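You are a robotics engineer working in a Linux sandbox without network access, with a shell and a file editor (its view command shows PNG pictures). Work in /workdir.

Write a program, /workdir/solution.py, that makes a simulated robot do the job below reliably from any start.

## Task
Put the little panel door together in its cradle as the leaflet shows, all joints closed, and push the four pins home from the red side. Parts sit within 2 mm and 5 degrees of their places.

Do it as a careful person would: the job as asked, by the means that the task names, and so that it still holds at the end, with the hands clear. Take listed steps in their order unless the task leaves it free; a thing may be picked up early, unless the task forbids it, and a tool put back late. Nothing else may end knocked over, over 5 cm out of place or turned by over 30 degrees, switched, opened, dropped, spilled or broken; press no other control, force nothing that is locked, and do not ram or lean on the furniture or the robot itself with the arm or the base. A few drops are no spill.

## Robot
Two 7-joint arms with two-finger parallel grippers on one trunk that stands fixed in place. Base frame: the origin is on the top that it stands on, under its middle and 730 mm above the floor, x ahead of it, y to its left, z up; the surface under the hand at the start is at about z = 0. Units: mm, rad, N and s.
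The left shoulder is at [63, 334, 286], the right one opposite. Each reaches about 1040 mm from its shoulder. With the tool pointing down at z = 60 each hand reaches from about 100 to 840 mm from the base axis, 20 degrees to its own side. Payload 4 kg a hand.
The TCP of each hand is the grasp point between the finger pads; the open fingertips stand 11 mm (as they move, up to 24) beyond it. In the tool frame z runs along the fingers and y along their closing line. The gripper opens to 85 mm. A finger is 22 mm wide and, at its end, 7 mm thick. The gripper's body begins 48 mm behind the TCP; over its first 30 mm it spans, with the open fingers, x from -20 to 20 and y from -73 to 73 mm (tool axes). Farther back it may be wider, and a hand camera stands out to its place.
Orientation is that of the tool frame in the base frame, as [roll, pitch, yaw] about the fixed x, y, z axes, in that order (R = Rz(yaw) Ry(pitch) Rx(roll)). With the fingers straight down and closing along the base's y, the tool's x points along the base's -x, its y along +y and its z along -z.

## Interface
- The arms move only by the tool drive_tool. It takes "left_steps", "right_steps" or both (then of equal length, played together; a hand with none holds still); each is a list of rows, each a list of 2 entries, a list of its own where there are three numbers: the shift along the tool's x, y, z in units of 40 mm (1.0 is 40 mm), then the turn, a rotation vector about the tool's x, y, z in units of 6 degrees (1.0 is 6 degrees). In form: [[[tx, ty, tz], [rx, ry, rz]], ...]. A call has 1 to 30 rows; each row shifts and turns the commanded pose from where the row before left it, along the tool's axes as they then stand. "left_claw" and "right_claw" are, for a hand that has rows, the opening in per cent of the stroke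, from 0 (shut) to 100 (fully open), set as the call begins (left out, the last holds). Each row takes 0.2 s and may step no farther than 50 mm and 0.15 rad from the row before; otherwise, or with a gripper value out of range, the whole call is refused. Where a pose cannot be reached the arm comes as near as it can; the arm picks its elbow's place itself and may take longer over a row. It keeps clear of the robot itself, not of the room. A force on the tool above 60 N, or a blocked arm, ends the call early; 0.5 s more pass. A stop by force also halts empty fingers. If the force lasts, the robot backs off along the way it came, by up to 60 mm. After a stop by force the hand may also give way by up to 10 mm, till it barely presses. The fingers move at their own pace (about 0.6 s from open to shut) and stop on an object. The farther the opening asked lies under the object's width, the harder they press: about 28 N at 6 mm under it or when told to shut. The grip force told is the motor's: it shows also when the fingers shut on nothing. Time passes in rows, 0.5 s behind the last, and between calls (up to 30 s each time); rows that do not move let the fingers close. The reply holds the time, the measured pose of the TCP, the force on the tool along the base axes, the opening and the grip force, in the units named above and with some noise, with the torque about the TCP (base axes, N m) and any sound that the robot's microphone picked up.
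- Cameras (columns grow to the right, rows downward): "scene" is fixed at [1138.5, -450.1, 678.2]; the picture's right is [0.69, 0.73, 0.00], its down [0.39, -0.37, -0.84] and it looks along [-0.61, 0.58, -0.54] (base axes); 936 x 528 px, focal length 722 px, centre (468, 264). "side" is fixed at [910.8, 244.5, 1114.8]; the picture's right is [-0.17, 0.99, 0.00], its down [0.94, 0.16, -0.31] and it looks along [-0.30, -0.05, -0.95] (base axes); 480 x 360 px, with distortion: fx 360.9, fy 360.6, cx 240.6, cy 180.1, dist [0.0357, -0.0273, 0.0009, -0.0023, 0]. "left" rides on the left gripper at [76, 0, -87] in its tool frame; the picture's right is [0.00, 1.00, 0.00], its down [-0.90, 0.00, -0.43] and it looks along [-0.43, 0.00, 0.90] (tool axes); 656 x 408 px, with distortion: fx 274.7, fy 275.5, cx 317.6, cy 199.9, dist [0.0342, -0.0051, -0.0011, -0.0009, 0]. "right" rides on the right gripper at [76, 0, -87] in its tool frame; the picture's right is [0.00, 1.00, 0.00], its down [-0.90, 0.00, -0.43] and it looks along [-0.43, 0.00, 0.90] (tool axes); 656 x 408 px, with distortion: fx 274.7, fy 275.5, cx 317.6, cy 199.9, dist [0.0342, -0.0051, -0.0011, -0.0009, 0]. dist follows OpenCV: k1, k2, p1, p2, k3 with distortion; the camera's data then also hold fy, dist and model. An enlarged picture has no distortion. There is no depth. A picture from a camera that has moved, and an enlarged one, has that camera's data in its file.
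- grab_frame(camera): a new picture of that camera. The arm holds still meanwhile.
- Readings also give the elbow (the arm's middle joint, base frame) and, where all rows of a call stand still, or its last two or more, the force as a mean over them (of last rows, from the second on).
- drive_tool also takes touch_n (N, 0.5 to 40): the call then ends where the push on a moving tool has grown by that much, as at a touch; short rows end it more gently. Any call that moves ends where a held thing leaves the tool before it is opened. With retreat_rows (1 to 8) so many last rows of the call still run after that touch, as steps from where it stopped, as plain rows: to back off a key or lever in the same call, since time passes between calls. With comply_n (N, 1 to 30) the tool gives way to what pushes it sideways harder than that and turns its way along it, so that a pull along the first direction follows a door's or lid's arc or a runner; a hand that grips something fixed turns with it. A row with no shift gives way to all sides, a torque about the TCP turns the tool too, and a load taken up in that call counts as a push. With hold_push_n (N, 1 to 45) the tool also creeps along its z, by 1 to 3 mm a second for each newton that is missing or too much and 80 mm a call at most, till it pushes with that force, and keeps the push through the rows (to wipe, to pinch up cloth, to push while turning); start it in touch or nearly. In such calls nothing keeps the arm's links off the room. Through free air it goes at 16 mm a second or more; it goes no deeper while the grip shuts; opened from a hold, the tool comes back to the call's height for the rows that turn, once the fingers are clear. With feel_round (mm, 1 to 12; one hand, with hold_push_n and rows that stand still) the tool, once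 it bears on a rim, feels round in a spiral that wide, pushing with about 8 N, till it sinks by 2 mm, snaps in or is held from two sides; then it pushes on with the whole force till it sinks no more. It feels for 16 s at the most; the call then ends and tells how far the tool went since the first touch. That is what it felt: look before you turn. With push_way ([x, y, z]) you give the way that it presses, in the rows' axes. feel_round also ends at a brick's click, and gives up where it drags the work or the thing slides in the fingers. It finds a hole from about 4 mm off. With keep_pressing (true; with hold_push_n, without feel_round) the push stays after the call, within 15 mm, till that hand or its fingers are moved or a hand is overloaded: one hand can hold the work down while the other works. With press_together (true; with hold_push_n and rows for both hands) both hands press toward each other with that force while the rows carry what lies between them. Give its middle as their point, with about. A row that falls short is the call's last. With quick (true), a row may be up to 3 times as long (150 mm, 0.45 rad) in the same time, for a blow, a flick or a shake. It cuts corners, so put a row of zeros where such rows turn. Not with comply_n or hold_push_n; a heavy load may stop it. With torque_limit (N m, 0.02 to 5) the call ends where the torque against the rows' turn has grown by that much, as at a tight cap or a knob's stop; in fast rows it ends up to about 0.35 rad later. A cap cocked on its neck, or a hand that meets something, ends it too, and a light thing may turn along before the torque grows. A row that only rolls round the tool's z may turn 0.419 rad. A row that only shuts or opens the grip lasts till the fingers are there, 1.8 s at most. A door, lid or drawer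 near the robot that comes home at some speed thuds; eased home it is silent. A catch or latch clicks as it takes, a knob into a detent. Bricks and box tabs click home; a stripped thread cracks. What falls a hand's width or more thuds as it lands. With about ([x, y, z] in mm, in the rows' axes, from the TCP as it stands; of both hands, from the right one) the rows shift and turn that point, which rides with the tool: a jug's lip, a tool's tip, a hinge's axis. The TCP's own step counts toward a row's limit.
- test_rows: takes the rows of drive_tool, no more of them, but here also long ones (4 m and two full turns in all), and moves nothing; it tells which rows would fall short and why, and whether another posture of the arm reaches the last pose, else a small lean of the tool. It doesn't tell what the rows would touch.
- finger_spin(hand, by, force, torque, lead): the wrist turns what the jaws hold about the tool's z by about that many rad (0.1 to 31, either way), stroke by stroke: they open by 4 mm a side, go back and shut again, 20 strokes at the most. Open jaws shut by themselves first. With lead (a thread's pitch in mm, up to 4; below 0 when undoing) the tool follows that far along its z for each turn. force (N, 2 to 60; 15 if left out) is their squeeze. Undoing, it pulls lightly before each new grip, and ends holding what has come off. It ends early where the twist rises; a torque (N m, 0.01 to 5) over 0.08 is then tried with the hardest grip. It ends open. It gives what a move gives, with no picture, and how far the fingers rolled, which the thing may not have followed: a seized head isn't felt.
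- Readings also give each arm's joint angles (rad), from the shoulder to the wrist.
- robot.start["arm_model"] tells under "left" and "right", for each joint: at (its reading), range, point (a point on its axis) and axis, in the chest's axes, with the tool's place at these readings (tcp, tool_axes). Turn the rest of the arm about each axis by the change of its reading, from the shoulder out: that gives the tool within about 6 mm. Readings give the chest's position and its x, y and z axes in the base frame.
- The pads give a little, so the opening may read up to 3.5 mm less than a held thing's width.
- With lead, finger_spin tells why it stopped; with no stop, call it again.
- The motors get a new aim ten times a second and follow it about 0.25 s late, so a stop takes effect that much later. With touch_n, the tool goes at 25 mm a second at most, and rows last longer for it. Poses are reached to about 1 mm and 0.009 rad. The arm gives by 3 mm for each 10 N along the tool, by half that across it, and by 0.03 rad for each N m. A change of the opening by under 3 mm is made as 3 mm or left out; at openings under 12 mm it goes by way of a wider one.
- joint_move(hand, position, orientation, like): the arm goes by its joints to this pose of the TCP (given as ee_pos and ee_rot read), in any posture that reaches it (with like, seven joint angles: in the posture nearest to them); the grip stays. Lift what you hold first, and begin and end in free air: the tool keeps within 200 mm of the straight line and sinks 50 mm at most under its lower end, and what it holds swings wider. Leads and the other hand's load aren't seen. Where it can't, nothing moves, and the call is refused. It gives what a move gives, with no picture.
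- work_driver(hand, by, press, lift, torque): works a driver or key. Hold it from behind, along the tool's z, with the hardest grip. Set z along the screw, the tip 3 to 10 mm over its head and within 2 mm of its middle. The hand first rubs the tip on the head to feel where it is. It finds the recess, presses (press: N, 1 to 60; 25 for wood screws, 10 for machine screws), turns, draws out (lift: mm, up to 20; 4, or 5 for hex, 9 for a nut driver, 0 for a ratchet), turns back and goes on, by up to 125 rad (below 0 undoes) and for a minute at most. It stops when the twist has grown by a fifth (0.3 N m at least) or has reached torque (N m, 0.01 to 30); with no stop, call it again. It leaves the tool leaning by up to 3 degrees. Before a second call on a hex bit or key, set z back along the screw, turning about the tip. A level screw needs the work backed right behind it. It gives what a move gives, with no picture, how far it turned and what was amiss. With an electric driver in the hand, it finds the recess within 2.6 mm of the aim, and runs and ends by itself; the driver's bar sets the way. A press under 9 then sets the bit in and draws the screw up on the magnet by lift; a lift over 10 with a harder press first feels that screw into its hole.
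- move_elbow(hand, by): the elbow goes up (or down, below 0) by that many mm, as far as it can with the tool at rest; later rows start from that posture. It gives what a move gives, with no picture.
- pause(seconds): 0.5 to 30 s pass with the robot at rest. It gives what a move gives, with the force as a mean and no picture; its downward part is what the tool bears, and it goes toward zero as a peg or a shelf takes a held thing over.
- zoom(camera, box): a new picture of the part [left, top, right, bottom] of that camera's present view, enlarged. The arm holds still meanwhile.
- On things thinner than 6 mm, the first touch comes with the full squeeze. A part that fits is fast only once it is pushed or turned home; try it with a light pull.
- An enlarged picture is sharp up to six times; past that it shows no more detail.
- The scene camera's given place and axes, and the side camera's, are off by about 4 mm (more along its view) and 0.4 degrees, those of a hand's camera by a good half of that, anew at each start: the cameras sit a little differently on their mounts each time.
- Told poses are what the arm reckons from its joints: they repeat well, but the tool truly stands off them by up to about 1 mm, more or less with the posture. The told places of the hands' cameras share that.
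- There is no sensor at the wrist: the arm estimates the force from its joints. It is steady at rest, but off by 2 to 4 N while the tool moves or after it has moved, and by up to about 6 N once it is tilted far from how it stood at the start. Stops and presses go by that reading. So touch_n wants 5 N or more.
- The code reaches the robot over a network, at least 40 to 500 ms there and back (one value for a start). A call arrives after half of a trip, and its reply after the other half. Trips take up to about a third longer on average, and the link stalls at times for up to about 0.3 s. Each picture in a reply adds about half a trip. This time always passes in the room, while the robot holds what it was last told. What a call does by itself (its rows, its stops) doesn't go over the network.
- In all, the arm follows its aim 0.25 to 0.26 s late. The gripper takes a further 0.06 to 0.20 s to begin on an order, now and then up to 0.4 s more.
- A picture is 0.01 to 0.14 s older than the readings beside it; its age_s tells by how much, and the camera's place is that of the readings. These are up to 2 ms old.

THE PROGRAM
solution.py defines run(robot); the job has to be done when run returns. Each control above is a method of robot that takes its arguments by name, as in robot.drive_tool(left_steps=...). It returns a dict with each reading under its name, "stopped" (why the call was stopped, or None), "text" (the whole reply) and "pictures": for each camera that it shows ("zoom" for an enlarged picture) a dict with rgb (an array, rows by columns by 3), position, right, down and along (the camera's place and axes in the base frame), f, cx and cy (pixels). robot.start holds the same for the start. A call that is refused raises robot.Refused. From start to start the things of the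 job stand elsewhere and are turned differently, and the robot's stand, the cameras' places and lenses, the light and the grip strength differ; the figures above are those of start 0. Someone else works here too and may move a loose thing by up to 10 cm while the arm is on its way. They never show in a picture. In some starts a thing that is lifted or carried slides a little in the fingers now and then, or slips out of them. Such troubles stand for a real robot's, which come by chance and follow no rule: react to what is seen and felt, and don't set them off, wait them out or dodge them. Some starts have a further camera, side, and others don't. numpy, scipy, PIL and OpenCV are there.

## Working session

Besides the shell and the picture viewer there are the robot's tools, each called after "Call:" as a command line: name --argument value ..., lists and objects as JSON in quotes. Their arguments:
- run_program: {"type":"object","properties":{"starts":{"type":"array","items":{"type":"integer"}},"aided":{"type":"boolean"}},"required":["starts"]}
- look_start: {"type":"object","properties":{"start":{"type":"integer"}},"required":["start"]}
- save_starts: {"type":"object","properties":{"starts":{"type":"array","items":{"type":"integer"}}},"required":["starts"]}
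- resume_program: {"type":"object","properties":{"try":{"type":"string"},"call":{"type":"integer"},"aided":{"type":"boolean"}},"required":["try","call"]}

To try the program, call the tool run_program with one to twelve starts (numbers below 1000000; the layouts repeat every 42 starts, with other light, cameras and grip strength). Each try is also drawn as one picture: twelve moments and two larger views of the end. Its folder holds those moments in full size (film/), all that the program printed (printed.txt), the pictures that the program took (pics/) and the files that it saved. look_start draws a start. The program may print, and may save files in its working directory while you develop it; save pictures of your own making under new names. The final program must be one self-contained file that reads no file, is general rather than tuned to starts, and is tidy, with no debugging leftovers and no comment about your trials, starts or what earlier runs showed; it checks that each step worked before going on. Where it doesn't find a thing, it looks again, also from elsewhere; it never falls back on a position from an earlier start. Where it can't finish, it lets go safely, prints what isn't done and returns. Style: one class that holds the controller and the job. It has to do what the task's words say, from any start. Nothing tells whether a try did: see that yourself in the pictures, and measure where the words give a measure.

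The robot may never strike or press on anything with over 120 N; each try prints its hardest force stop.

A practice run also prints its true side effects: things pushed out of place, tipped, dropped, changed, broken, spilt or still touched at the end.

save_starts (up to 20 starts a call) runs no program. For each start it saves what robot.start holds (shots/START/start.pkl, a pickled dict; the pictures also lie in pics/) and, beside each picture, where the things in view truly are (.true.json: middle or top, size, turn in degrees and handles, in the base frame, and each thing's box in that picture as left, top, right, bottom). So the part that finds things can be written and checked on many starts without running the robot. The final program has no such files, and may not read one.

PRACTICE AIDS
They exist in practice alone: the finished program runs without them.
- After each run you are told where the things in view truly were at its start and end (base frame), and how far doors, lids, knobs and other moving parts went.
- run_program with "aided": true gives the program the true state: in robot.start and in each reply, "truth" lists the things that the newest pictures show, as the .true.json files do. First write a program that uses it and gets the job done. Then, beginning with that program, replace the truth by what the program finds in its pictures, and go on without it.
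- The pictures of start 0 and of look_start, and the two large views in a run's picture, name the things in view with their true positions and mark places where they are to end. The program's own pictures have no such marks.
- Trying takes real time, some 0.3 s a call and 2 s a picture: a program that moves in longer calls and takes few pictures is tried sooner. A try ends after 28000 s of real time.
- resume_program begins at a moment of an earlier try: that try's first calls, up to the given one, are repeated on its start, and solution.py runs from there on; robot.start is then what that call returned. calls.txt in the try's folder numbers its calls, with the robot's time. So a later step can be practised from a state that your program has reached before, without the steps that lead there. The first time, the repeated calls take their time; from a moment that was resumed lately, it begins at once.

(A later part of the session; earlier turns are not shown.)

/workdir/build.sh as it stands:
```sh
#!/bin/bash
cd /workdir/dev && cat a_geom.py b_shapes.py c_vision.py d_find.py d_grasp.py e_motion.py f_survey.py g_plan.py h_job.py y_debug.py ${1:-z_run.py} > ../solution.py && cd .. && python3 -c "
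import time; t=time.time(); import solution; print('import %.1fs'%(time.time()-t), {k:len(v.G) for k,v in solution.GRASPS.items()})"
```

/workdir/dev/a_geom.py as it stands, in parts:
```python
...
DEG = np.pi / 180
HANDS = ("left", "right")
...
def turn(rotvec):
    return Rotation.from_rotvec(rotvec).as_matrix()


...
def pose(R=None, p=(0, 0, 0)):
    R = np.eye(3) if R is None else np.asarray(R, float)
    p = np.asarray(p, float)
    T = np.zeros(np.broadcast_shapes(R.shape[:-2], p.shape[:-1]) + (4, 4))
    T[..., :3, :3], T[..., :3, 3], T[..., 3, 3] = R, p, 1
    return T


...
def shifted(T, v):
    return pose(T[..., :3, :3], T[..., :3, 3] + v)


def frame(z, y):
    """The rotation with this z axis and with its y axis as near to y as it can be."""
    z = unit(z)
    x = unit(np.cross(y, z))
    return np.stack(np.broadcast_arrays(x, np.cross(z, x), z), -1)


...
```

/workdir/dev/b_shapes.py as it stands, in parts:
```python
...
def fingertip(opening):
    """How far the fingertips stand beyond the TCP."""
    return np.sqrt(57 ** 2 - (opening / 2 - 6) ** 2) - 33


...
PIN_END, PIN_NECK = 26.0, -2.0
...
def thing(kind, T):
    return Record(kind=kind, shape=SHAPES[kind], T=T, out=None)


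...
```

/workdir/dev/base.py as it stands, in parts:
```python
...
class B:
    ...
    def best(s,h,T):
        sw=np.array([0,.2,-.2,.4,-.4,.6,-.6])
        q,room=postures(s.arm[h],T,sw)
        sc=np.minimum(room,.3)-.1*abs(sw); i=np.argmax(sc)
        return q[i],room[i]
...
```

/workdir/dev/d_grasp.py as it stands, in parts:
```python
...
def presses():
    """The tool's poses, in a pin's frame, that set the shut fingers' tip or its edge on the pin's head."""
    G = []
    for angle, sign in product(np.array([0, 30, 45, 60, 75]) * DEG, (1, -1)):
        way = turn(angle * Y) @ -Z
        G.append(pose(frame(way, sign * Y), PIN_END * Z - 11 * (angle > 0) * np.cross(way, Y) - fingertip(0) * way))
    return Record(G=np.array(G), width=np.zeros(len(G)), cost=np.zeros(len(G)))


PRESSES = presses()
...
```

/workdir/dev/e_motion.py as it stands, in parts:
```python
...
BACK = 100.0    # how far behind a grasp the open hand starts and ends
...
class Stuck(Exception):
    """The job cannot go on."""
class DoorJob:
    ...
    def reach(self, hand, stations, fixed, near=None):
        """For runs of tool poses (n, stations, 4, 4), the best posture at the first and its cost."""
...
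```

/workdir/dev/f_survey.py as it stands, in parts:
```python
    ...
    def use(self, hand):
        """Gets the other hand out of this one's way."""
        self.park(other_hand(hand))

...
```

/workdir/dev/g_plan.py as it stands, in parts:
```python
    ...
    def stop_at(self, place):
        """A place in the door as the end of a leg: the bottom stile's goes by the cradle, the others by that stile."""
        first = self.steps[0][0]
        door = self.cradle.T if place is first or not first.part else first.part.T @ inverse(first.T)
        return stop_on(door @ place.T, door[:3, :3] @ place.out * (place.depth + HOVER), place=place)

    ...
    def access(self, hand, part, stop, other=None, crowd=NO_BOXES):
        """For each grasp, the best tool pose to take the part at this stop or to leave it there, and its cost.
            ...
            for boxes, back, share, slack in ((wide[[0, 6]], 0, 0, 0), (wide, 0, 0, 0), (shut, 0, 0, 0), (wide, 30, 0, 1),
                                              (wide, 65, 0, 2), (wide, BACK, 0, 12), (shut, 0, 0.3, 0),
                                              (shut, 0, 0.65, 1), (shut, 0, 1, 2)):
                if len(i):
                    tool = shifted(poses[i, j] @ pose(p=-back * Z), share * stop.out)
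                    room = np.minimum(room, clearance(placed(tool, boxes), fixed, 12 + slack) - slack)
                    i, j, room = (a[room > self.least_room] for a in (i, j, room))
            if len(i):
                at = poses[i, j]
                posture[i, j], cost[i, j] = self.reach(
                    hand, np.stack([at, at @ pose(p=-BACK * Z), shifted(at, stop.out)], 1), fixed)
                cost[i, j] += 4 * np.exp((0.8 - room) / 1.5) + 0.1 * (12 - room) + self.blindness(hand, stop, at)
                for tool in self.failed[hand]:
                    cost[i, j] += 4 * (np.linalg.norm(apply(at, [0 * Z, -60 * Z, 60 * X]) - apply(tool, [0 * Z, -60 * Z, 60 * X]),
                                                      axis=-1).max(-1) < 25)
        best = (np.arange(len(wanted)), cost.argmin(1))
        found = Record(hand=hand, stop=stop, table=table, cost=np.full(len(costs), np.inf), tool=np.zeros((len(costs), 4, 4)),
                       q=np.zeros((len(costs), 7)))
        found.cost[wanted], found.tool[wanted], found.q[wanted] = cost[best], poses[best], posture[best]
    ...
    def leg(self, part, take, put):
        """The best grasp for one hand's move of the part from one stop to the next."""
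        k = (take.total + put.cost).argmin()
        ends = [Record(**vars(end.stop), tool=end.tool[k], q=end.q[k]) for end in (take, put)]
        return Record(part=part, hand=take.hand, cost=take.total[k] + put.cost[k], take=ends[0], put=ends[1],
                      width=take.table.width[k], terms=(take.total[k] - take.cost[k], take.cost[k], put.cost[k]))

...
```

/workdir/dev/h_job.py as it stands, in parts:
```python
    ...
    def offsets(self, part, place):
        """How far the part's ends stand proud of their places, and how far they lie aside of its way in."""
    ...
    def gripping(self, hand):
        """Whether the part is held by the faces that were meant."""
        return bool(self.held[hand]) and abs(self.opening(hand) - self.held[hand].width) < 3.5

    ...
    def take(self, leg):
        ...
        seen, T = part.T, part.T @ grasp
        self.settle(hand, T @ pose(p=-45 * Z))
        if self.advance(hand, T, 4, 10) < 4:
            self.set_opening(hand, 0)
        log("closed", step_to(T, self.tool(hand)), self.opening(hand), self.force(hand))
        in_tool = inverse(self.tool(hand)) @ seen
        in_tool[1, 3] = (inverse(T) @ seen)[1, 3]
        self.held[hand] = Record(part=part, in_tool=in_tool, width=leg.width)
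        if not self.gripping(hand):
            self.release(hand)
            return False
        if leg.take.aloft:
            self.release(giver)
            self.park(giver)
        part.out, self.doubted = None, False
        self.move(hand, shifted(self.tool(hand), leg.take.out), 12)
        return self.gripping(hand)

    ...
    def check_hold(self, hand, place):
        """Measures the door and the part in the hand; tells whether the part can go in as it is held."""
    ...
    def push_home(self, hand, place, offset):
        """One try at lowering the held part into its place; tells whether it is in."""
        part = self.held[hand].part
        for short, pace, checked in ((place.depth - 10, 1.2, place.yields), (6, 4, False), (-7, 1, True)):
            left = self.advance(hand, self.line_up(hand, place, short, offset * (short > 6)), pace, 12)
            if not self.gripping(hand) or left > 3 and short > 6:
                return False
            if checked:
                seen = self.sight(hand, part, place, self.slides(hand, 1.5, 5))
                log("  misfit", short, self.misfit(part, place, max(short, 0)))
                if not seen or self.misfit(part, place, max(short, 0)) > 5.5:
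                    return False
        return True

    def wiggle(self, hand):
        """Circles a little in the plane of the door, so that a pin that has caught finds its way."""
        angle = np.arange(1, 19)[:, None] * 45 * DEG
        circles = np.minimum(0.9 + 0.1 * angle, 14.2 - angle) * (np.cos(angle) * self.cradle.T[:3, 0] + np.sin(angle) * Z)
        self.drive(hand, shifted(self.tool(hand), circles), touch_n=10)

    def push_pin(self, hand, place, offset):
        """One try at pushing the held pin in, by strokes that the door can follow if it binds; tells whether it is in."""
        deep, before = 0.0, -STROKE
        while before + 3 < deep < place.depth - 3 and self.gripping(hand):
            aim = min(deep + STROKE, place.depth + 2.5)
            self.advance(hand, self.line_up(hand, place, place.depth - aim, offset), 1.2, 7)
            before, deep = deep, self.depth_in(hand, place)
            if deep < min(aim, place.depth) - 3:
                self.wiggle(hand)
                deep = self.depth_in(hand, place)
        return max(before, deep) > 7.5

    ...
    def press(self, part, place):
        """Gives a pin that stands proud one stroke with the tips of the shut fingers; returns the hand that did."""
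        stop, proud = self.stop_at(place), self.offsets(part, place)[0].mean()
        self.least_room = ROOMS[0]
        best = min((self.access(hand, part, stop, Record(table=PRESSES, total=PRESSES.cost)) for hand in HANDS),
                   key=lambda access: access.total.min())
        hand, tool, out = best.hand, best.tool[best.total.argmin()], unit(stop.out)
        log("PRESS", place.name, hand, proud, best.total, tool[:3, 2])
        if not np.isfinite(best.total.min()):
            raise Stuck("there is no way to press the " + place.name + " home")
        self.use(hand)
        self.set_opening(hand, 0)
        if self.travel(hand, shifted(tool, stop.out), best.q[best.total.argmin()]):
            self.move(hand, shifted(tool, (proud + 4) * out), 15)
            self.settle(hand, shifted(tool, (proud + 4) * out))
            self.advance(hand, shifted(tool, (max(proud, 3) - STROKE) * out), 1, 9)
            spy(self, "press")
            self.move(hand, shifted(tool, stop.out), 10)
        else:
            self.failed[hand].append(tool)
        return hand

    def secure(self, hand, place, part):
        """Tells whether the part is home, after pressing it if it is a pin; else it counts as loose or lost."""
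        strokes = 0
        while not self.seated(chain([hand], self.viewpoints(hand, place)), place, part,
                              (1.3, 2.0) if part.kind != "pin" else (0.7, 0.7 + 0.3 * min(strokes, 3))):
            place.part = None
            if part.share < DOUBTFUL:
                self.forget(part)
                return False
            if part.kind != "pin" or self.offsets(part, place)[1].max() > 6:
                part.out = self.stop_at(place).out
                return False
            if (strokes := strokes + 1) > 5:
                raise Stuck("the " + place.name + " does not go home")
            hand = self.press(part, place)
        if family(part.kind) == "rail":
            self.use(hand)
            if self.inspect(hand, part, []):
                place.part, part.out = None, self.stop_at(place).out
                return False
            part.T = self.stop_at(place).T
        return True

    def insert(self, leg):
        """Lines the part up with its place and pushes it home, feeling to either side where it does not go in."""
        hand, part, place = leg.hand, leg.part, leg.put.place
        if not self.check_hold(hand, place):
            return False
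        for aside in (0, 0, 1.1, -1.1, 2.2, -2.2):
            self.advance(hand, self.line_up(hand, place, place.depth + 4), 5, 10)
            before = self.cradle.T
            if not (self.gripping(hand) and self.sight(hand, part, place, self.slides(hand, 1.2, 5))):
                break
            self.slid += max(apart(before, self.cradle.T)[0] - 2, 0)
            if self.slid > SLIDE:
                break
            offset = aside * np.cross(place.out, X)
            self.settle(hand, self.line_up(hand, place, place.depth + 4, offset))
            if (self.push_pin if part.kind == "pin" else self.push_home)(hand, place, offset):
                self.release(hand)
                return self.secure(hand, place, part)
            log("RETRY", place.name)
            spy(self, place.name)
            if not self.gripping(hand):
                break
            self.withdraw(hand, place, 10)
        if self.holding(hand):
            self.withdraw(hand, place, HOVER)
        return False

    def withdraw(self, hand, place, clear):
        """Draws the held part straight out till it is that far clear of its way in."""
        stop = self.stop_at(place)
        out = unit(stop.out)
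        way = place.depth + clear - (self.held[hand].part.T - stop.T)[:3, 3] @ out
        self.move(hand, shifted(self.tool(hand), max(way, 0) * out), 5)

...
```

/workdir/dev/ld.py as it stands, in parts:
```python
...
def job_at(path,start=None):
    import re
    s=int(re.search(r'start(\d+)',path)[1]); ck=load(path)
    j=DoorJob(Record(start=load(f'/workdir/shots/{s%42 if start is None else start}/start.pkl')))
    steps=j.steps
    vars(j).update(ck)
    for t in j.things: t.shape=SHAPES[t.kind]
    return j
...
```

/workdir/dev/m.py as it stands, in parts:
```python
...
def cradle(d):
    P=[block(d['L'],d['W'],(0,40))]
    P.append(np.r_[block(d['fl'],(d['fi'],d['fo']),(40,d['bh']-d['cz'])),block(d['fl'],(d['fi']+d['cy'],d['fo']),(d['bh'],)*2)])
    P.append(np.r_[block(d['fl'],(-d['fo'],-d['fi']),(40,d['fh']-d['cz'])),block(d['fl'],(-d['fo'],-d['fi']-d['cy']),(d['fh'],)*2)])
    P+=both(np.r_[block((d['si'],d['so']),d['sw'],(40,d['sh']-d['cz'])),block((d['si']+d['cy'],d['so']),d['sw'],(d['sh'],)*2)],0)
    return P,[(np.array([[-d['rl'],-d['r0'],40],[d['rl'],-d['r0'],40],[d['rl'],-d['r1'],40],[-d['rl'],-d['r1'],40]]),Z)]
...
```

```bash
cd /workdir && awk '$1>=535 && $1<=580' runs/030_start10/log.txt | cut -c1-220; echo; awk '$1>=205 && $1<=240' runs/030_start24/log.txt | cut -c1-200
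```

```text
542 hover pin [1.0 -3.2 0.0][-1.1 0.8 0.6] 0.84 87.12 0.65
544     advance True 0.93 [0.3 -0.6 -1.3] 37.40
545 hover pin [-0.1 -0.3 0.0][0.2 -0.1 0.2] 0.84 88.39 0.68
547     advance True 0.94 [-0.1 -1.3 0.5] 37.40
548 closed [0.3 0.8 0.7][0.2 -0.0 -0.0] 14.40 [-0.1 -1.3 0.6]
553   door [0.8 -1.2 -0.0][-0.1 -0.0 0.1] (0.73 297.84) False
553   scene [-0.8 0.8 0.4][0.0 0.1 -0.1] 0.81 583.59
553   part [-0.6 -0.4 1.1][0.4 0.5 -0.0] ((0.89 53.50) (0.88 9.66))
553   room 8.18
554     advance False 17.45 [-0.5 0.4 0.7] 0.00
554 FAILED pin
554 SLIPPED pin [656.2 229.8 205.0] 0.00
555 TRUTH-OFF drawbore pin [692.0 178.0 8.0] 49.00 90 120.63
558   door [-1.4 0.4 1.2][-0.0 0.1 -0.0] (0.70 263.31) False
558   scene [1.2 -0.2 -1.4][0.0 -0.0 -0.0] 0.76 598.38
558   part [0.0 0.0 0.0][0.0 0.0 0.0] ((0.18 43.07) (0.04 36.73))
558 RESULT second upper pin 0.00 0.00 ([-0.0 -0.0] [0.0 0.0]) st[1,0,57]/0 st[0,0,211]/180 pi[-116,-11,205]/92 pi[-116,-11,63]/92 pi[118,-11,63]/92 ra[117,0,134]/180 ra[0,0,134]/180 ra[-116,0,134]/0 pa[61,0,134]/0 pa[-57
561   door [0.1 -0.6 0.5][-0.0 -0.0 -0.0] (0.73 495.46) False
561   scene [-0.0 0.5 -0.4][0.0 0.0 0.0] 0.76 596.23
561   part [0.0 0.0 0.0][0.0 0.0 0.0] ((0.12 46.87) (0.06 36.73))
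561 RESULT second upper pin 0.00 0.00 ([0.0 0.0] [0.0 0.0]) st[1,0,57]/0 st[0,0,211]/180 pi[-116,-12,205]/92 pi[-116,-12,63]/92 pi[118,-11,63]/92 ra[117,0,134]/180 ra[0,0,134]/180 ra[-116,0,134]/0 pa[61,0,134]/0 pa[-57,0
564   door [-0.7 -0.9 0.3][-0.0 0.1 0.1] (0.70 426.28) False
564   scene [0.6 0.8 -0.3][0.0 -0.0 -0.1] 0.74 597.37
564   part [0.0 0.0 0.0][0.0 0.0 0.0] ((0.08 49.12) (0.05 36.71))
564 RESULT second upper pin 0.00 0.00 ([0.0 0.0] [0.0 0.0]) st[1,0,57]/0 st[0,0,211]/180 pi[-116,-11,205]/92 pi[-116,-11,63]/92 pi[118,-11,63]/92 ra[117,0,134]/180 ra[0,0,134]/180 ra[-116,0,134]/0 pa[61,0,134]/0 pa[-57,0
567   door [0.8 0.9 -0.3][-0.0 -0.1 -0.1] (0.75 700.93) False
567   scene [-0.8 -0.5 -0.0][0.0 -0.0 0.0] 0.76 597.21
567   part [0.0 0.0 0.0][0.0 0.0 0.0] ((0.11 47.57) (0.05 36.68))
567 RESULT second upper pin 0.00 0.00 ([0.0 0.0] [0.0 0.0]) st[1,0,57]/0 st[0,0,211]/180 pi[-116,-12,205]/92 pi[-116,-12,63]/92 pi[118,-11,63]/92 ra[117,0,134]/180 ra[0,0,134]/180 ra[-116,0,134]/0 pa[61,0,134]/0 pa[-57,0
567 search left [656.2 229.8 0.0] Counter({'pin': 1})

207     advance True 0.87 [-0.8 3.6 -0.7] 42.90
208 closed [-1.0 0.2 0.0][0.1 0.6 0.4] 36.30 [-1.0 3.6 -0.7]
213   door [-2.9 -2.7 1.2][0.1 0.1 -0.0] (0.88 149.34) False
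213   scene [2.7 2.8 -1.4][-0.1 -0.0 0.0] 0.75 809.79
213   part [0.3 -5.6 1.9][-0.0 -0.7 -0.2] ((0.73 96.17) (0.77 123.68))
213   identity end rail 0.00 0.24
213   room 13.00
214     advance True 1.10 [0.4 4.3 1.3] 36.30
216   door [0.7 1.3 -0.8][0.2 0.0 0.1] (0.85 197.89) False
216   scene [-1.2 -0.7 0.3][-0.2 0.0 -0.1] 0.75 799.89
216   part [-0.1 1.9 -1.1][0.3 0.0 0.1] ((0.78 92.06) (0.82 119.45))
220     advance False 11.56 [-0.8 3.4 2.7] 35.90
220 RETRY first end rail
223     advance True 0.23 [-1.1 2.9 1.0] 35.90
225   door [-0.1 0.2 0.3][0.1 -0.1 -0.1] (0.84 195.45) False
225   scene [-0.0 0.0 -0.4][-0.1 0.0 0.1] 0.75 799.07
225   part [-0.2 -0.5 0.8][0.3 0.3 -0.1] ((0.77 95.11) (0.82 120.43))
229     advance False 11.96 [0.2 3.2 -1.0] 35.90
229 RETRY first end rail
232     advance True 0.46 [1.2 3.6 -1.3] 35.90
234   door [0.0 -0.1 -0.1][0.1 -0.0 -0.1] (0.85 197.00) False
234   scene [0.1 -0.0 0.2][-0.1 0.0 0.1] 0.75 800.18
234   part [0.1 -0.6 0.1][0.1 0.2 -0.1] ((0.76 94.93) (0.81 120.43))
238     advance True 1.52 [-0.2 3.0 3.4] 35.90
239     advance True 1.28 [2.7 2.4 3.5] 35.90
240     advance False 9.30 [1.1 3.1 4.3] 35.90
```

```bash
cd /workdir && python3 - <<'E'
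import re
def sub(f,a,b):
    s=open(f).read(); assert s.count(a)==1,(f,a,s.count(a)); open(f,'w').write(s.replace(a,b))
sub('dev/d_grasp.py','''"""The tool's poses, in a pin's frame, that set the shut fingers' tip or its edge on the pin's head."""
    G = []
    for angle, sign in product(np.array([0, 30, 45, 60, 75]) * DEG, (1, -1)):
        way = turn(angle * Y) @ -Z
        G.append(pose(frame(way, sign * Y), PIN_END * Z - 11 * (angle > 0) * np.cross(way, Y) - fingertip(0) * way))
    return Record(G=np.array(G), width=np.zeros(len(G)), cost=np.zeros(len(G)))''',
'''"""The tool's poses, in a pin's frame, that set the shut fingers' tip, edge or side on the pin's head."""
    G, cost = [], []
    for angle, sign in product((0, 30, 45, 60, 75, 90), (1, -1)):
        way = turn(angle * DEG * Y) @ -Z
        tip = PIN_END * Z - 11 * (angle > 0) * np.cross(way, Y) + 6 * (angle == 90) * way
        G.append(pose(frame(way, sign * Y), tip - fingertip(0) * way))
        cost.append(float(angle == 90))
    return Record(G=np.array(G), width=np.zeros(len(G)), cost=np.array(cost))''')
sub('dev/g_plan.py','''                at = poses[i, j]
                posture[i, j], cost[i, j] = self.reach(
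                    hand, np.stack([at, at @ pose(p=-BACK * Z), shifted(at, stop.out)], 1), fixed)''',
'''                at, drawn_back = poses[i, j], pose(p=-BACK * (table is not PRESSES) * Z)
                posture[i, j], cost[i, j] = self.reach(hand, np.stack([at, at @ drawn_back, shifted(at, stop.out)], 1), fixed)''')
sub('dev/h_job.py','''            if deep < min(aim, place.depth) - 3:
                self.wiggle(hand)''','''            if deep < min(aim - 3, place.depth - 1.2):
                self.wiggle(hand)''')
sub('dev/h_job.py','''        if not np.isfinite(best.total.min()):
            raise Stuck("there is no way to press the " + place.name + " home")
        self.use(hand)''','''        if not np.isfinite(best.total.min()):
            return hand
        self.use(hand)''')
sub('dev/h_job.py','''"""Gives a pin that stands proud one stroke with the tips of the shut fingers; returns the hand that did."""''',
'''"""Gives a pin that stands proud one stroke with the shut fingers, if there is a way; returns the hand."""''')
sub('dev/h_job.py','''            if part.kind != "pin" or self.offsets(part, place)[1].max() > 6:
                part.out = self.stop_at(place).out
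                return False
            if (strokes := strokes + 1) > 5:
                raise Stuck("the " + place.name + " does not go home")
            hand = self.press(part, place)''','''            if part.kind != "pin" or self.offsets(part, place)[1].max() > 6 or (strokes := strokes + 1) > 5:
                part.out = self.stop_at(place).out
                return False
            hand = self.press(part, place)''')
sub('dev/h_job.py','''        hand, part, place = leg.hand, leg.part, leg.put.place
        if not self.check_hold(hand, place):''','''        hand, part, place, lengthwise = leg.hand, leg.part, leg.put.place, 0.0
        if not self.check_hold(hand, place):''')
sub('dev/h_job.py','''            offset = aside * np.cross(place.out, X)
''','''            offset = aside * np.cross(place.out, X) + lengthwise * X
''')
sub('dev/h_job.py','''            if not self.gripping(hand):
                break
            self.withdraw(hand, place, 10)''','''            if not self.gripping(hand):
                break
            if place is self.steps[0][0]:    # an end that has caught on the cradle's stop stands high
                lengthwise -= np.clip(25 * part.T[2, 0] * (part.T[:3, 0] @ self.cradle.T[:3, 0]), -1, 1)
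            self.withdraw(hand, place, 10)''')
E
./build.sh; ls runs/030_start20/ck_*; cat dev/ld.py dev/w6.py
```

```text
import 1.9s {'stile': 752, 'end rail': 1092, 'centre rail': 546, 'panel': 104, 'pin': 712}
runs/030_start20/ck_101.pkl
runs/030_start20/ck_140.pkl
runs/030_start20/ck_200.pkl
runs/030_start20/ck_266.pkl
runs/030_start20/ck_301.pkl
runs/030_start20/ck_332.pkl
runs/030_start20/ck_367.pkl
runs/030_start20/ck_405.pkl
runs/030_start20/ck_463.pkl
runs/030_start20/ck_521.pkl
runs/030_start20/ck_70.pkl
import sys, pickle
sys.path.insert(0, '/workdir')
from solution import *
import solution
def load(p): return pickle.load(open(p, 'rb'))
solution.log=lambda *a: print(*map(solution._fmt,a)); log=solution.log
def job_at(path,start=None):
    import re
    s=int(re.search(r'start(\d+)',path)[1]); ck=load(path)
    j=DoorJob(Record(start=load(f'/workdir/shots/{s%42 if start is None else start}/start.pkl')))
    steps=j.steps
    vars(j).update(ck)
    for t in j.things: t.shape=SHAPES[t.kind]
    return j
def show(legs):
    return [(l.hand,l.part.kind,l.put.place and l.put.place.name,np.array(l.terms),l.width,l.take.tool[:3,2],l.put.tool[:3,2]) for l in legs or []]
from ld import *
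j=job_at('/workdir/runs/%s.pkl'%sys.argv[1])
step=next(s for s in j.steps if any(not p.part for p in s)); places=[p for p in step if not p.part]
p=max((t for t in j.loose_parts() if t.kind==places[0].kind),key=lambda t:np.linalg.norm(t.T[:3,3]))
j.least_room=-1.5
print([q.name for q in places], p.T.round(2))
def desc(a):
    k=np.nonzero(np.isfinite(a.cost))[0]; G=a.table.G[k]
    return len(k), sorted(set((int(w),int(round(np.degrees(np.arctan2(g[1,2] if w!=18 else g[0,2],g[2,2]))))) for w,g in zip(a.table.width[k],G)))
takes=j.takes(p)
for t in takes: print('take',t.hand,desc(t))
puts=[j.access(h,p,j.stop_at(places[0])) for h in HANDS]
for t in puts: print('put',t.hand,desc(t), t.total.min())
for args in ((),(True,),(False,4),(True,4)):
    rs=list(j.rests(p,*args)); a=[np.isfinite(j.leg(p,takes[0],j.access('left',p,r,takes[0])).cost) for r in rs]
    b=[any(np.isfinite(j.leg(p,j.access(u.hand,p,stop_on(r.after,r.out),u),u).cost) for u in puts) for r in rs]
    print(args,len(rs),sum(a),sum(b),sum(np.array(a)&b))
```

```bash
cd /workdir && python3 - <<'E'
def sub(f,a,b):
    s=open(f).read(); assert s.count(a)==1,(f,a,s.count(a)); open(f,'w').write(s.replace(a,b))
sub('dev/h_job.py','offset * (short > 6)), pace, 12)','offset * (1, short > 6, 1)), pace, 12)')
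E
./build.sh; cd dev && cat > w7.py <<'E'
from ld import *
j=job_at('/workdir/runs/%s.pkl'%sys.argv[1])
for place in j.steps[-1]+j.steps[-2]:
    part=place.part or thing('pin',j.stop_at(place).T)
    print(place.name,[j.access(h,part,j.stop_at(place),Record(table=PRESSES,total=PRESSES.cost)).total.round(1) for h in HANDS])
E
python3 w7.py 030_start20/ck_521
```

```text
import 1.6s {'stile': 752, 'end rail': 1092, 'centre rail': 546, 'panel': 104, 'pin': 712}
first upper pin [array([inf, inf, inf, inf, inf, inf, inf, inf, 1. , 2. , 3.4, 1.2]), array([inf, inf, inf, inf, inf, inf, inf, inf, inf, inf, 3.5, 1. ])]
second upper pin [array([inf, inf, inf, inf, inf, inf, inf, inf, inf, inf, 3.4, 1.1]), array([inf, inf, inf, inf, inf, inf, inf, inf, inf, inf, inf, inf])]
first lower pin [array([inf, inf, inf, inf, inf, inf, inf, inf, 1.3, inf, inf, inf]), array([inf, inf, inf, inf, inf, inf, inf, inf, inf, inf, 3.8, 1.7])]
second lower pin [array([inf, inf, inf, inf, inf, inf, inf, inf, 1.4, 1.7, 3.4, 1. ]), array([inf, inf, inf, inf, inf, inf, inf, inf, inf, inf, inf, inf])]
```

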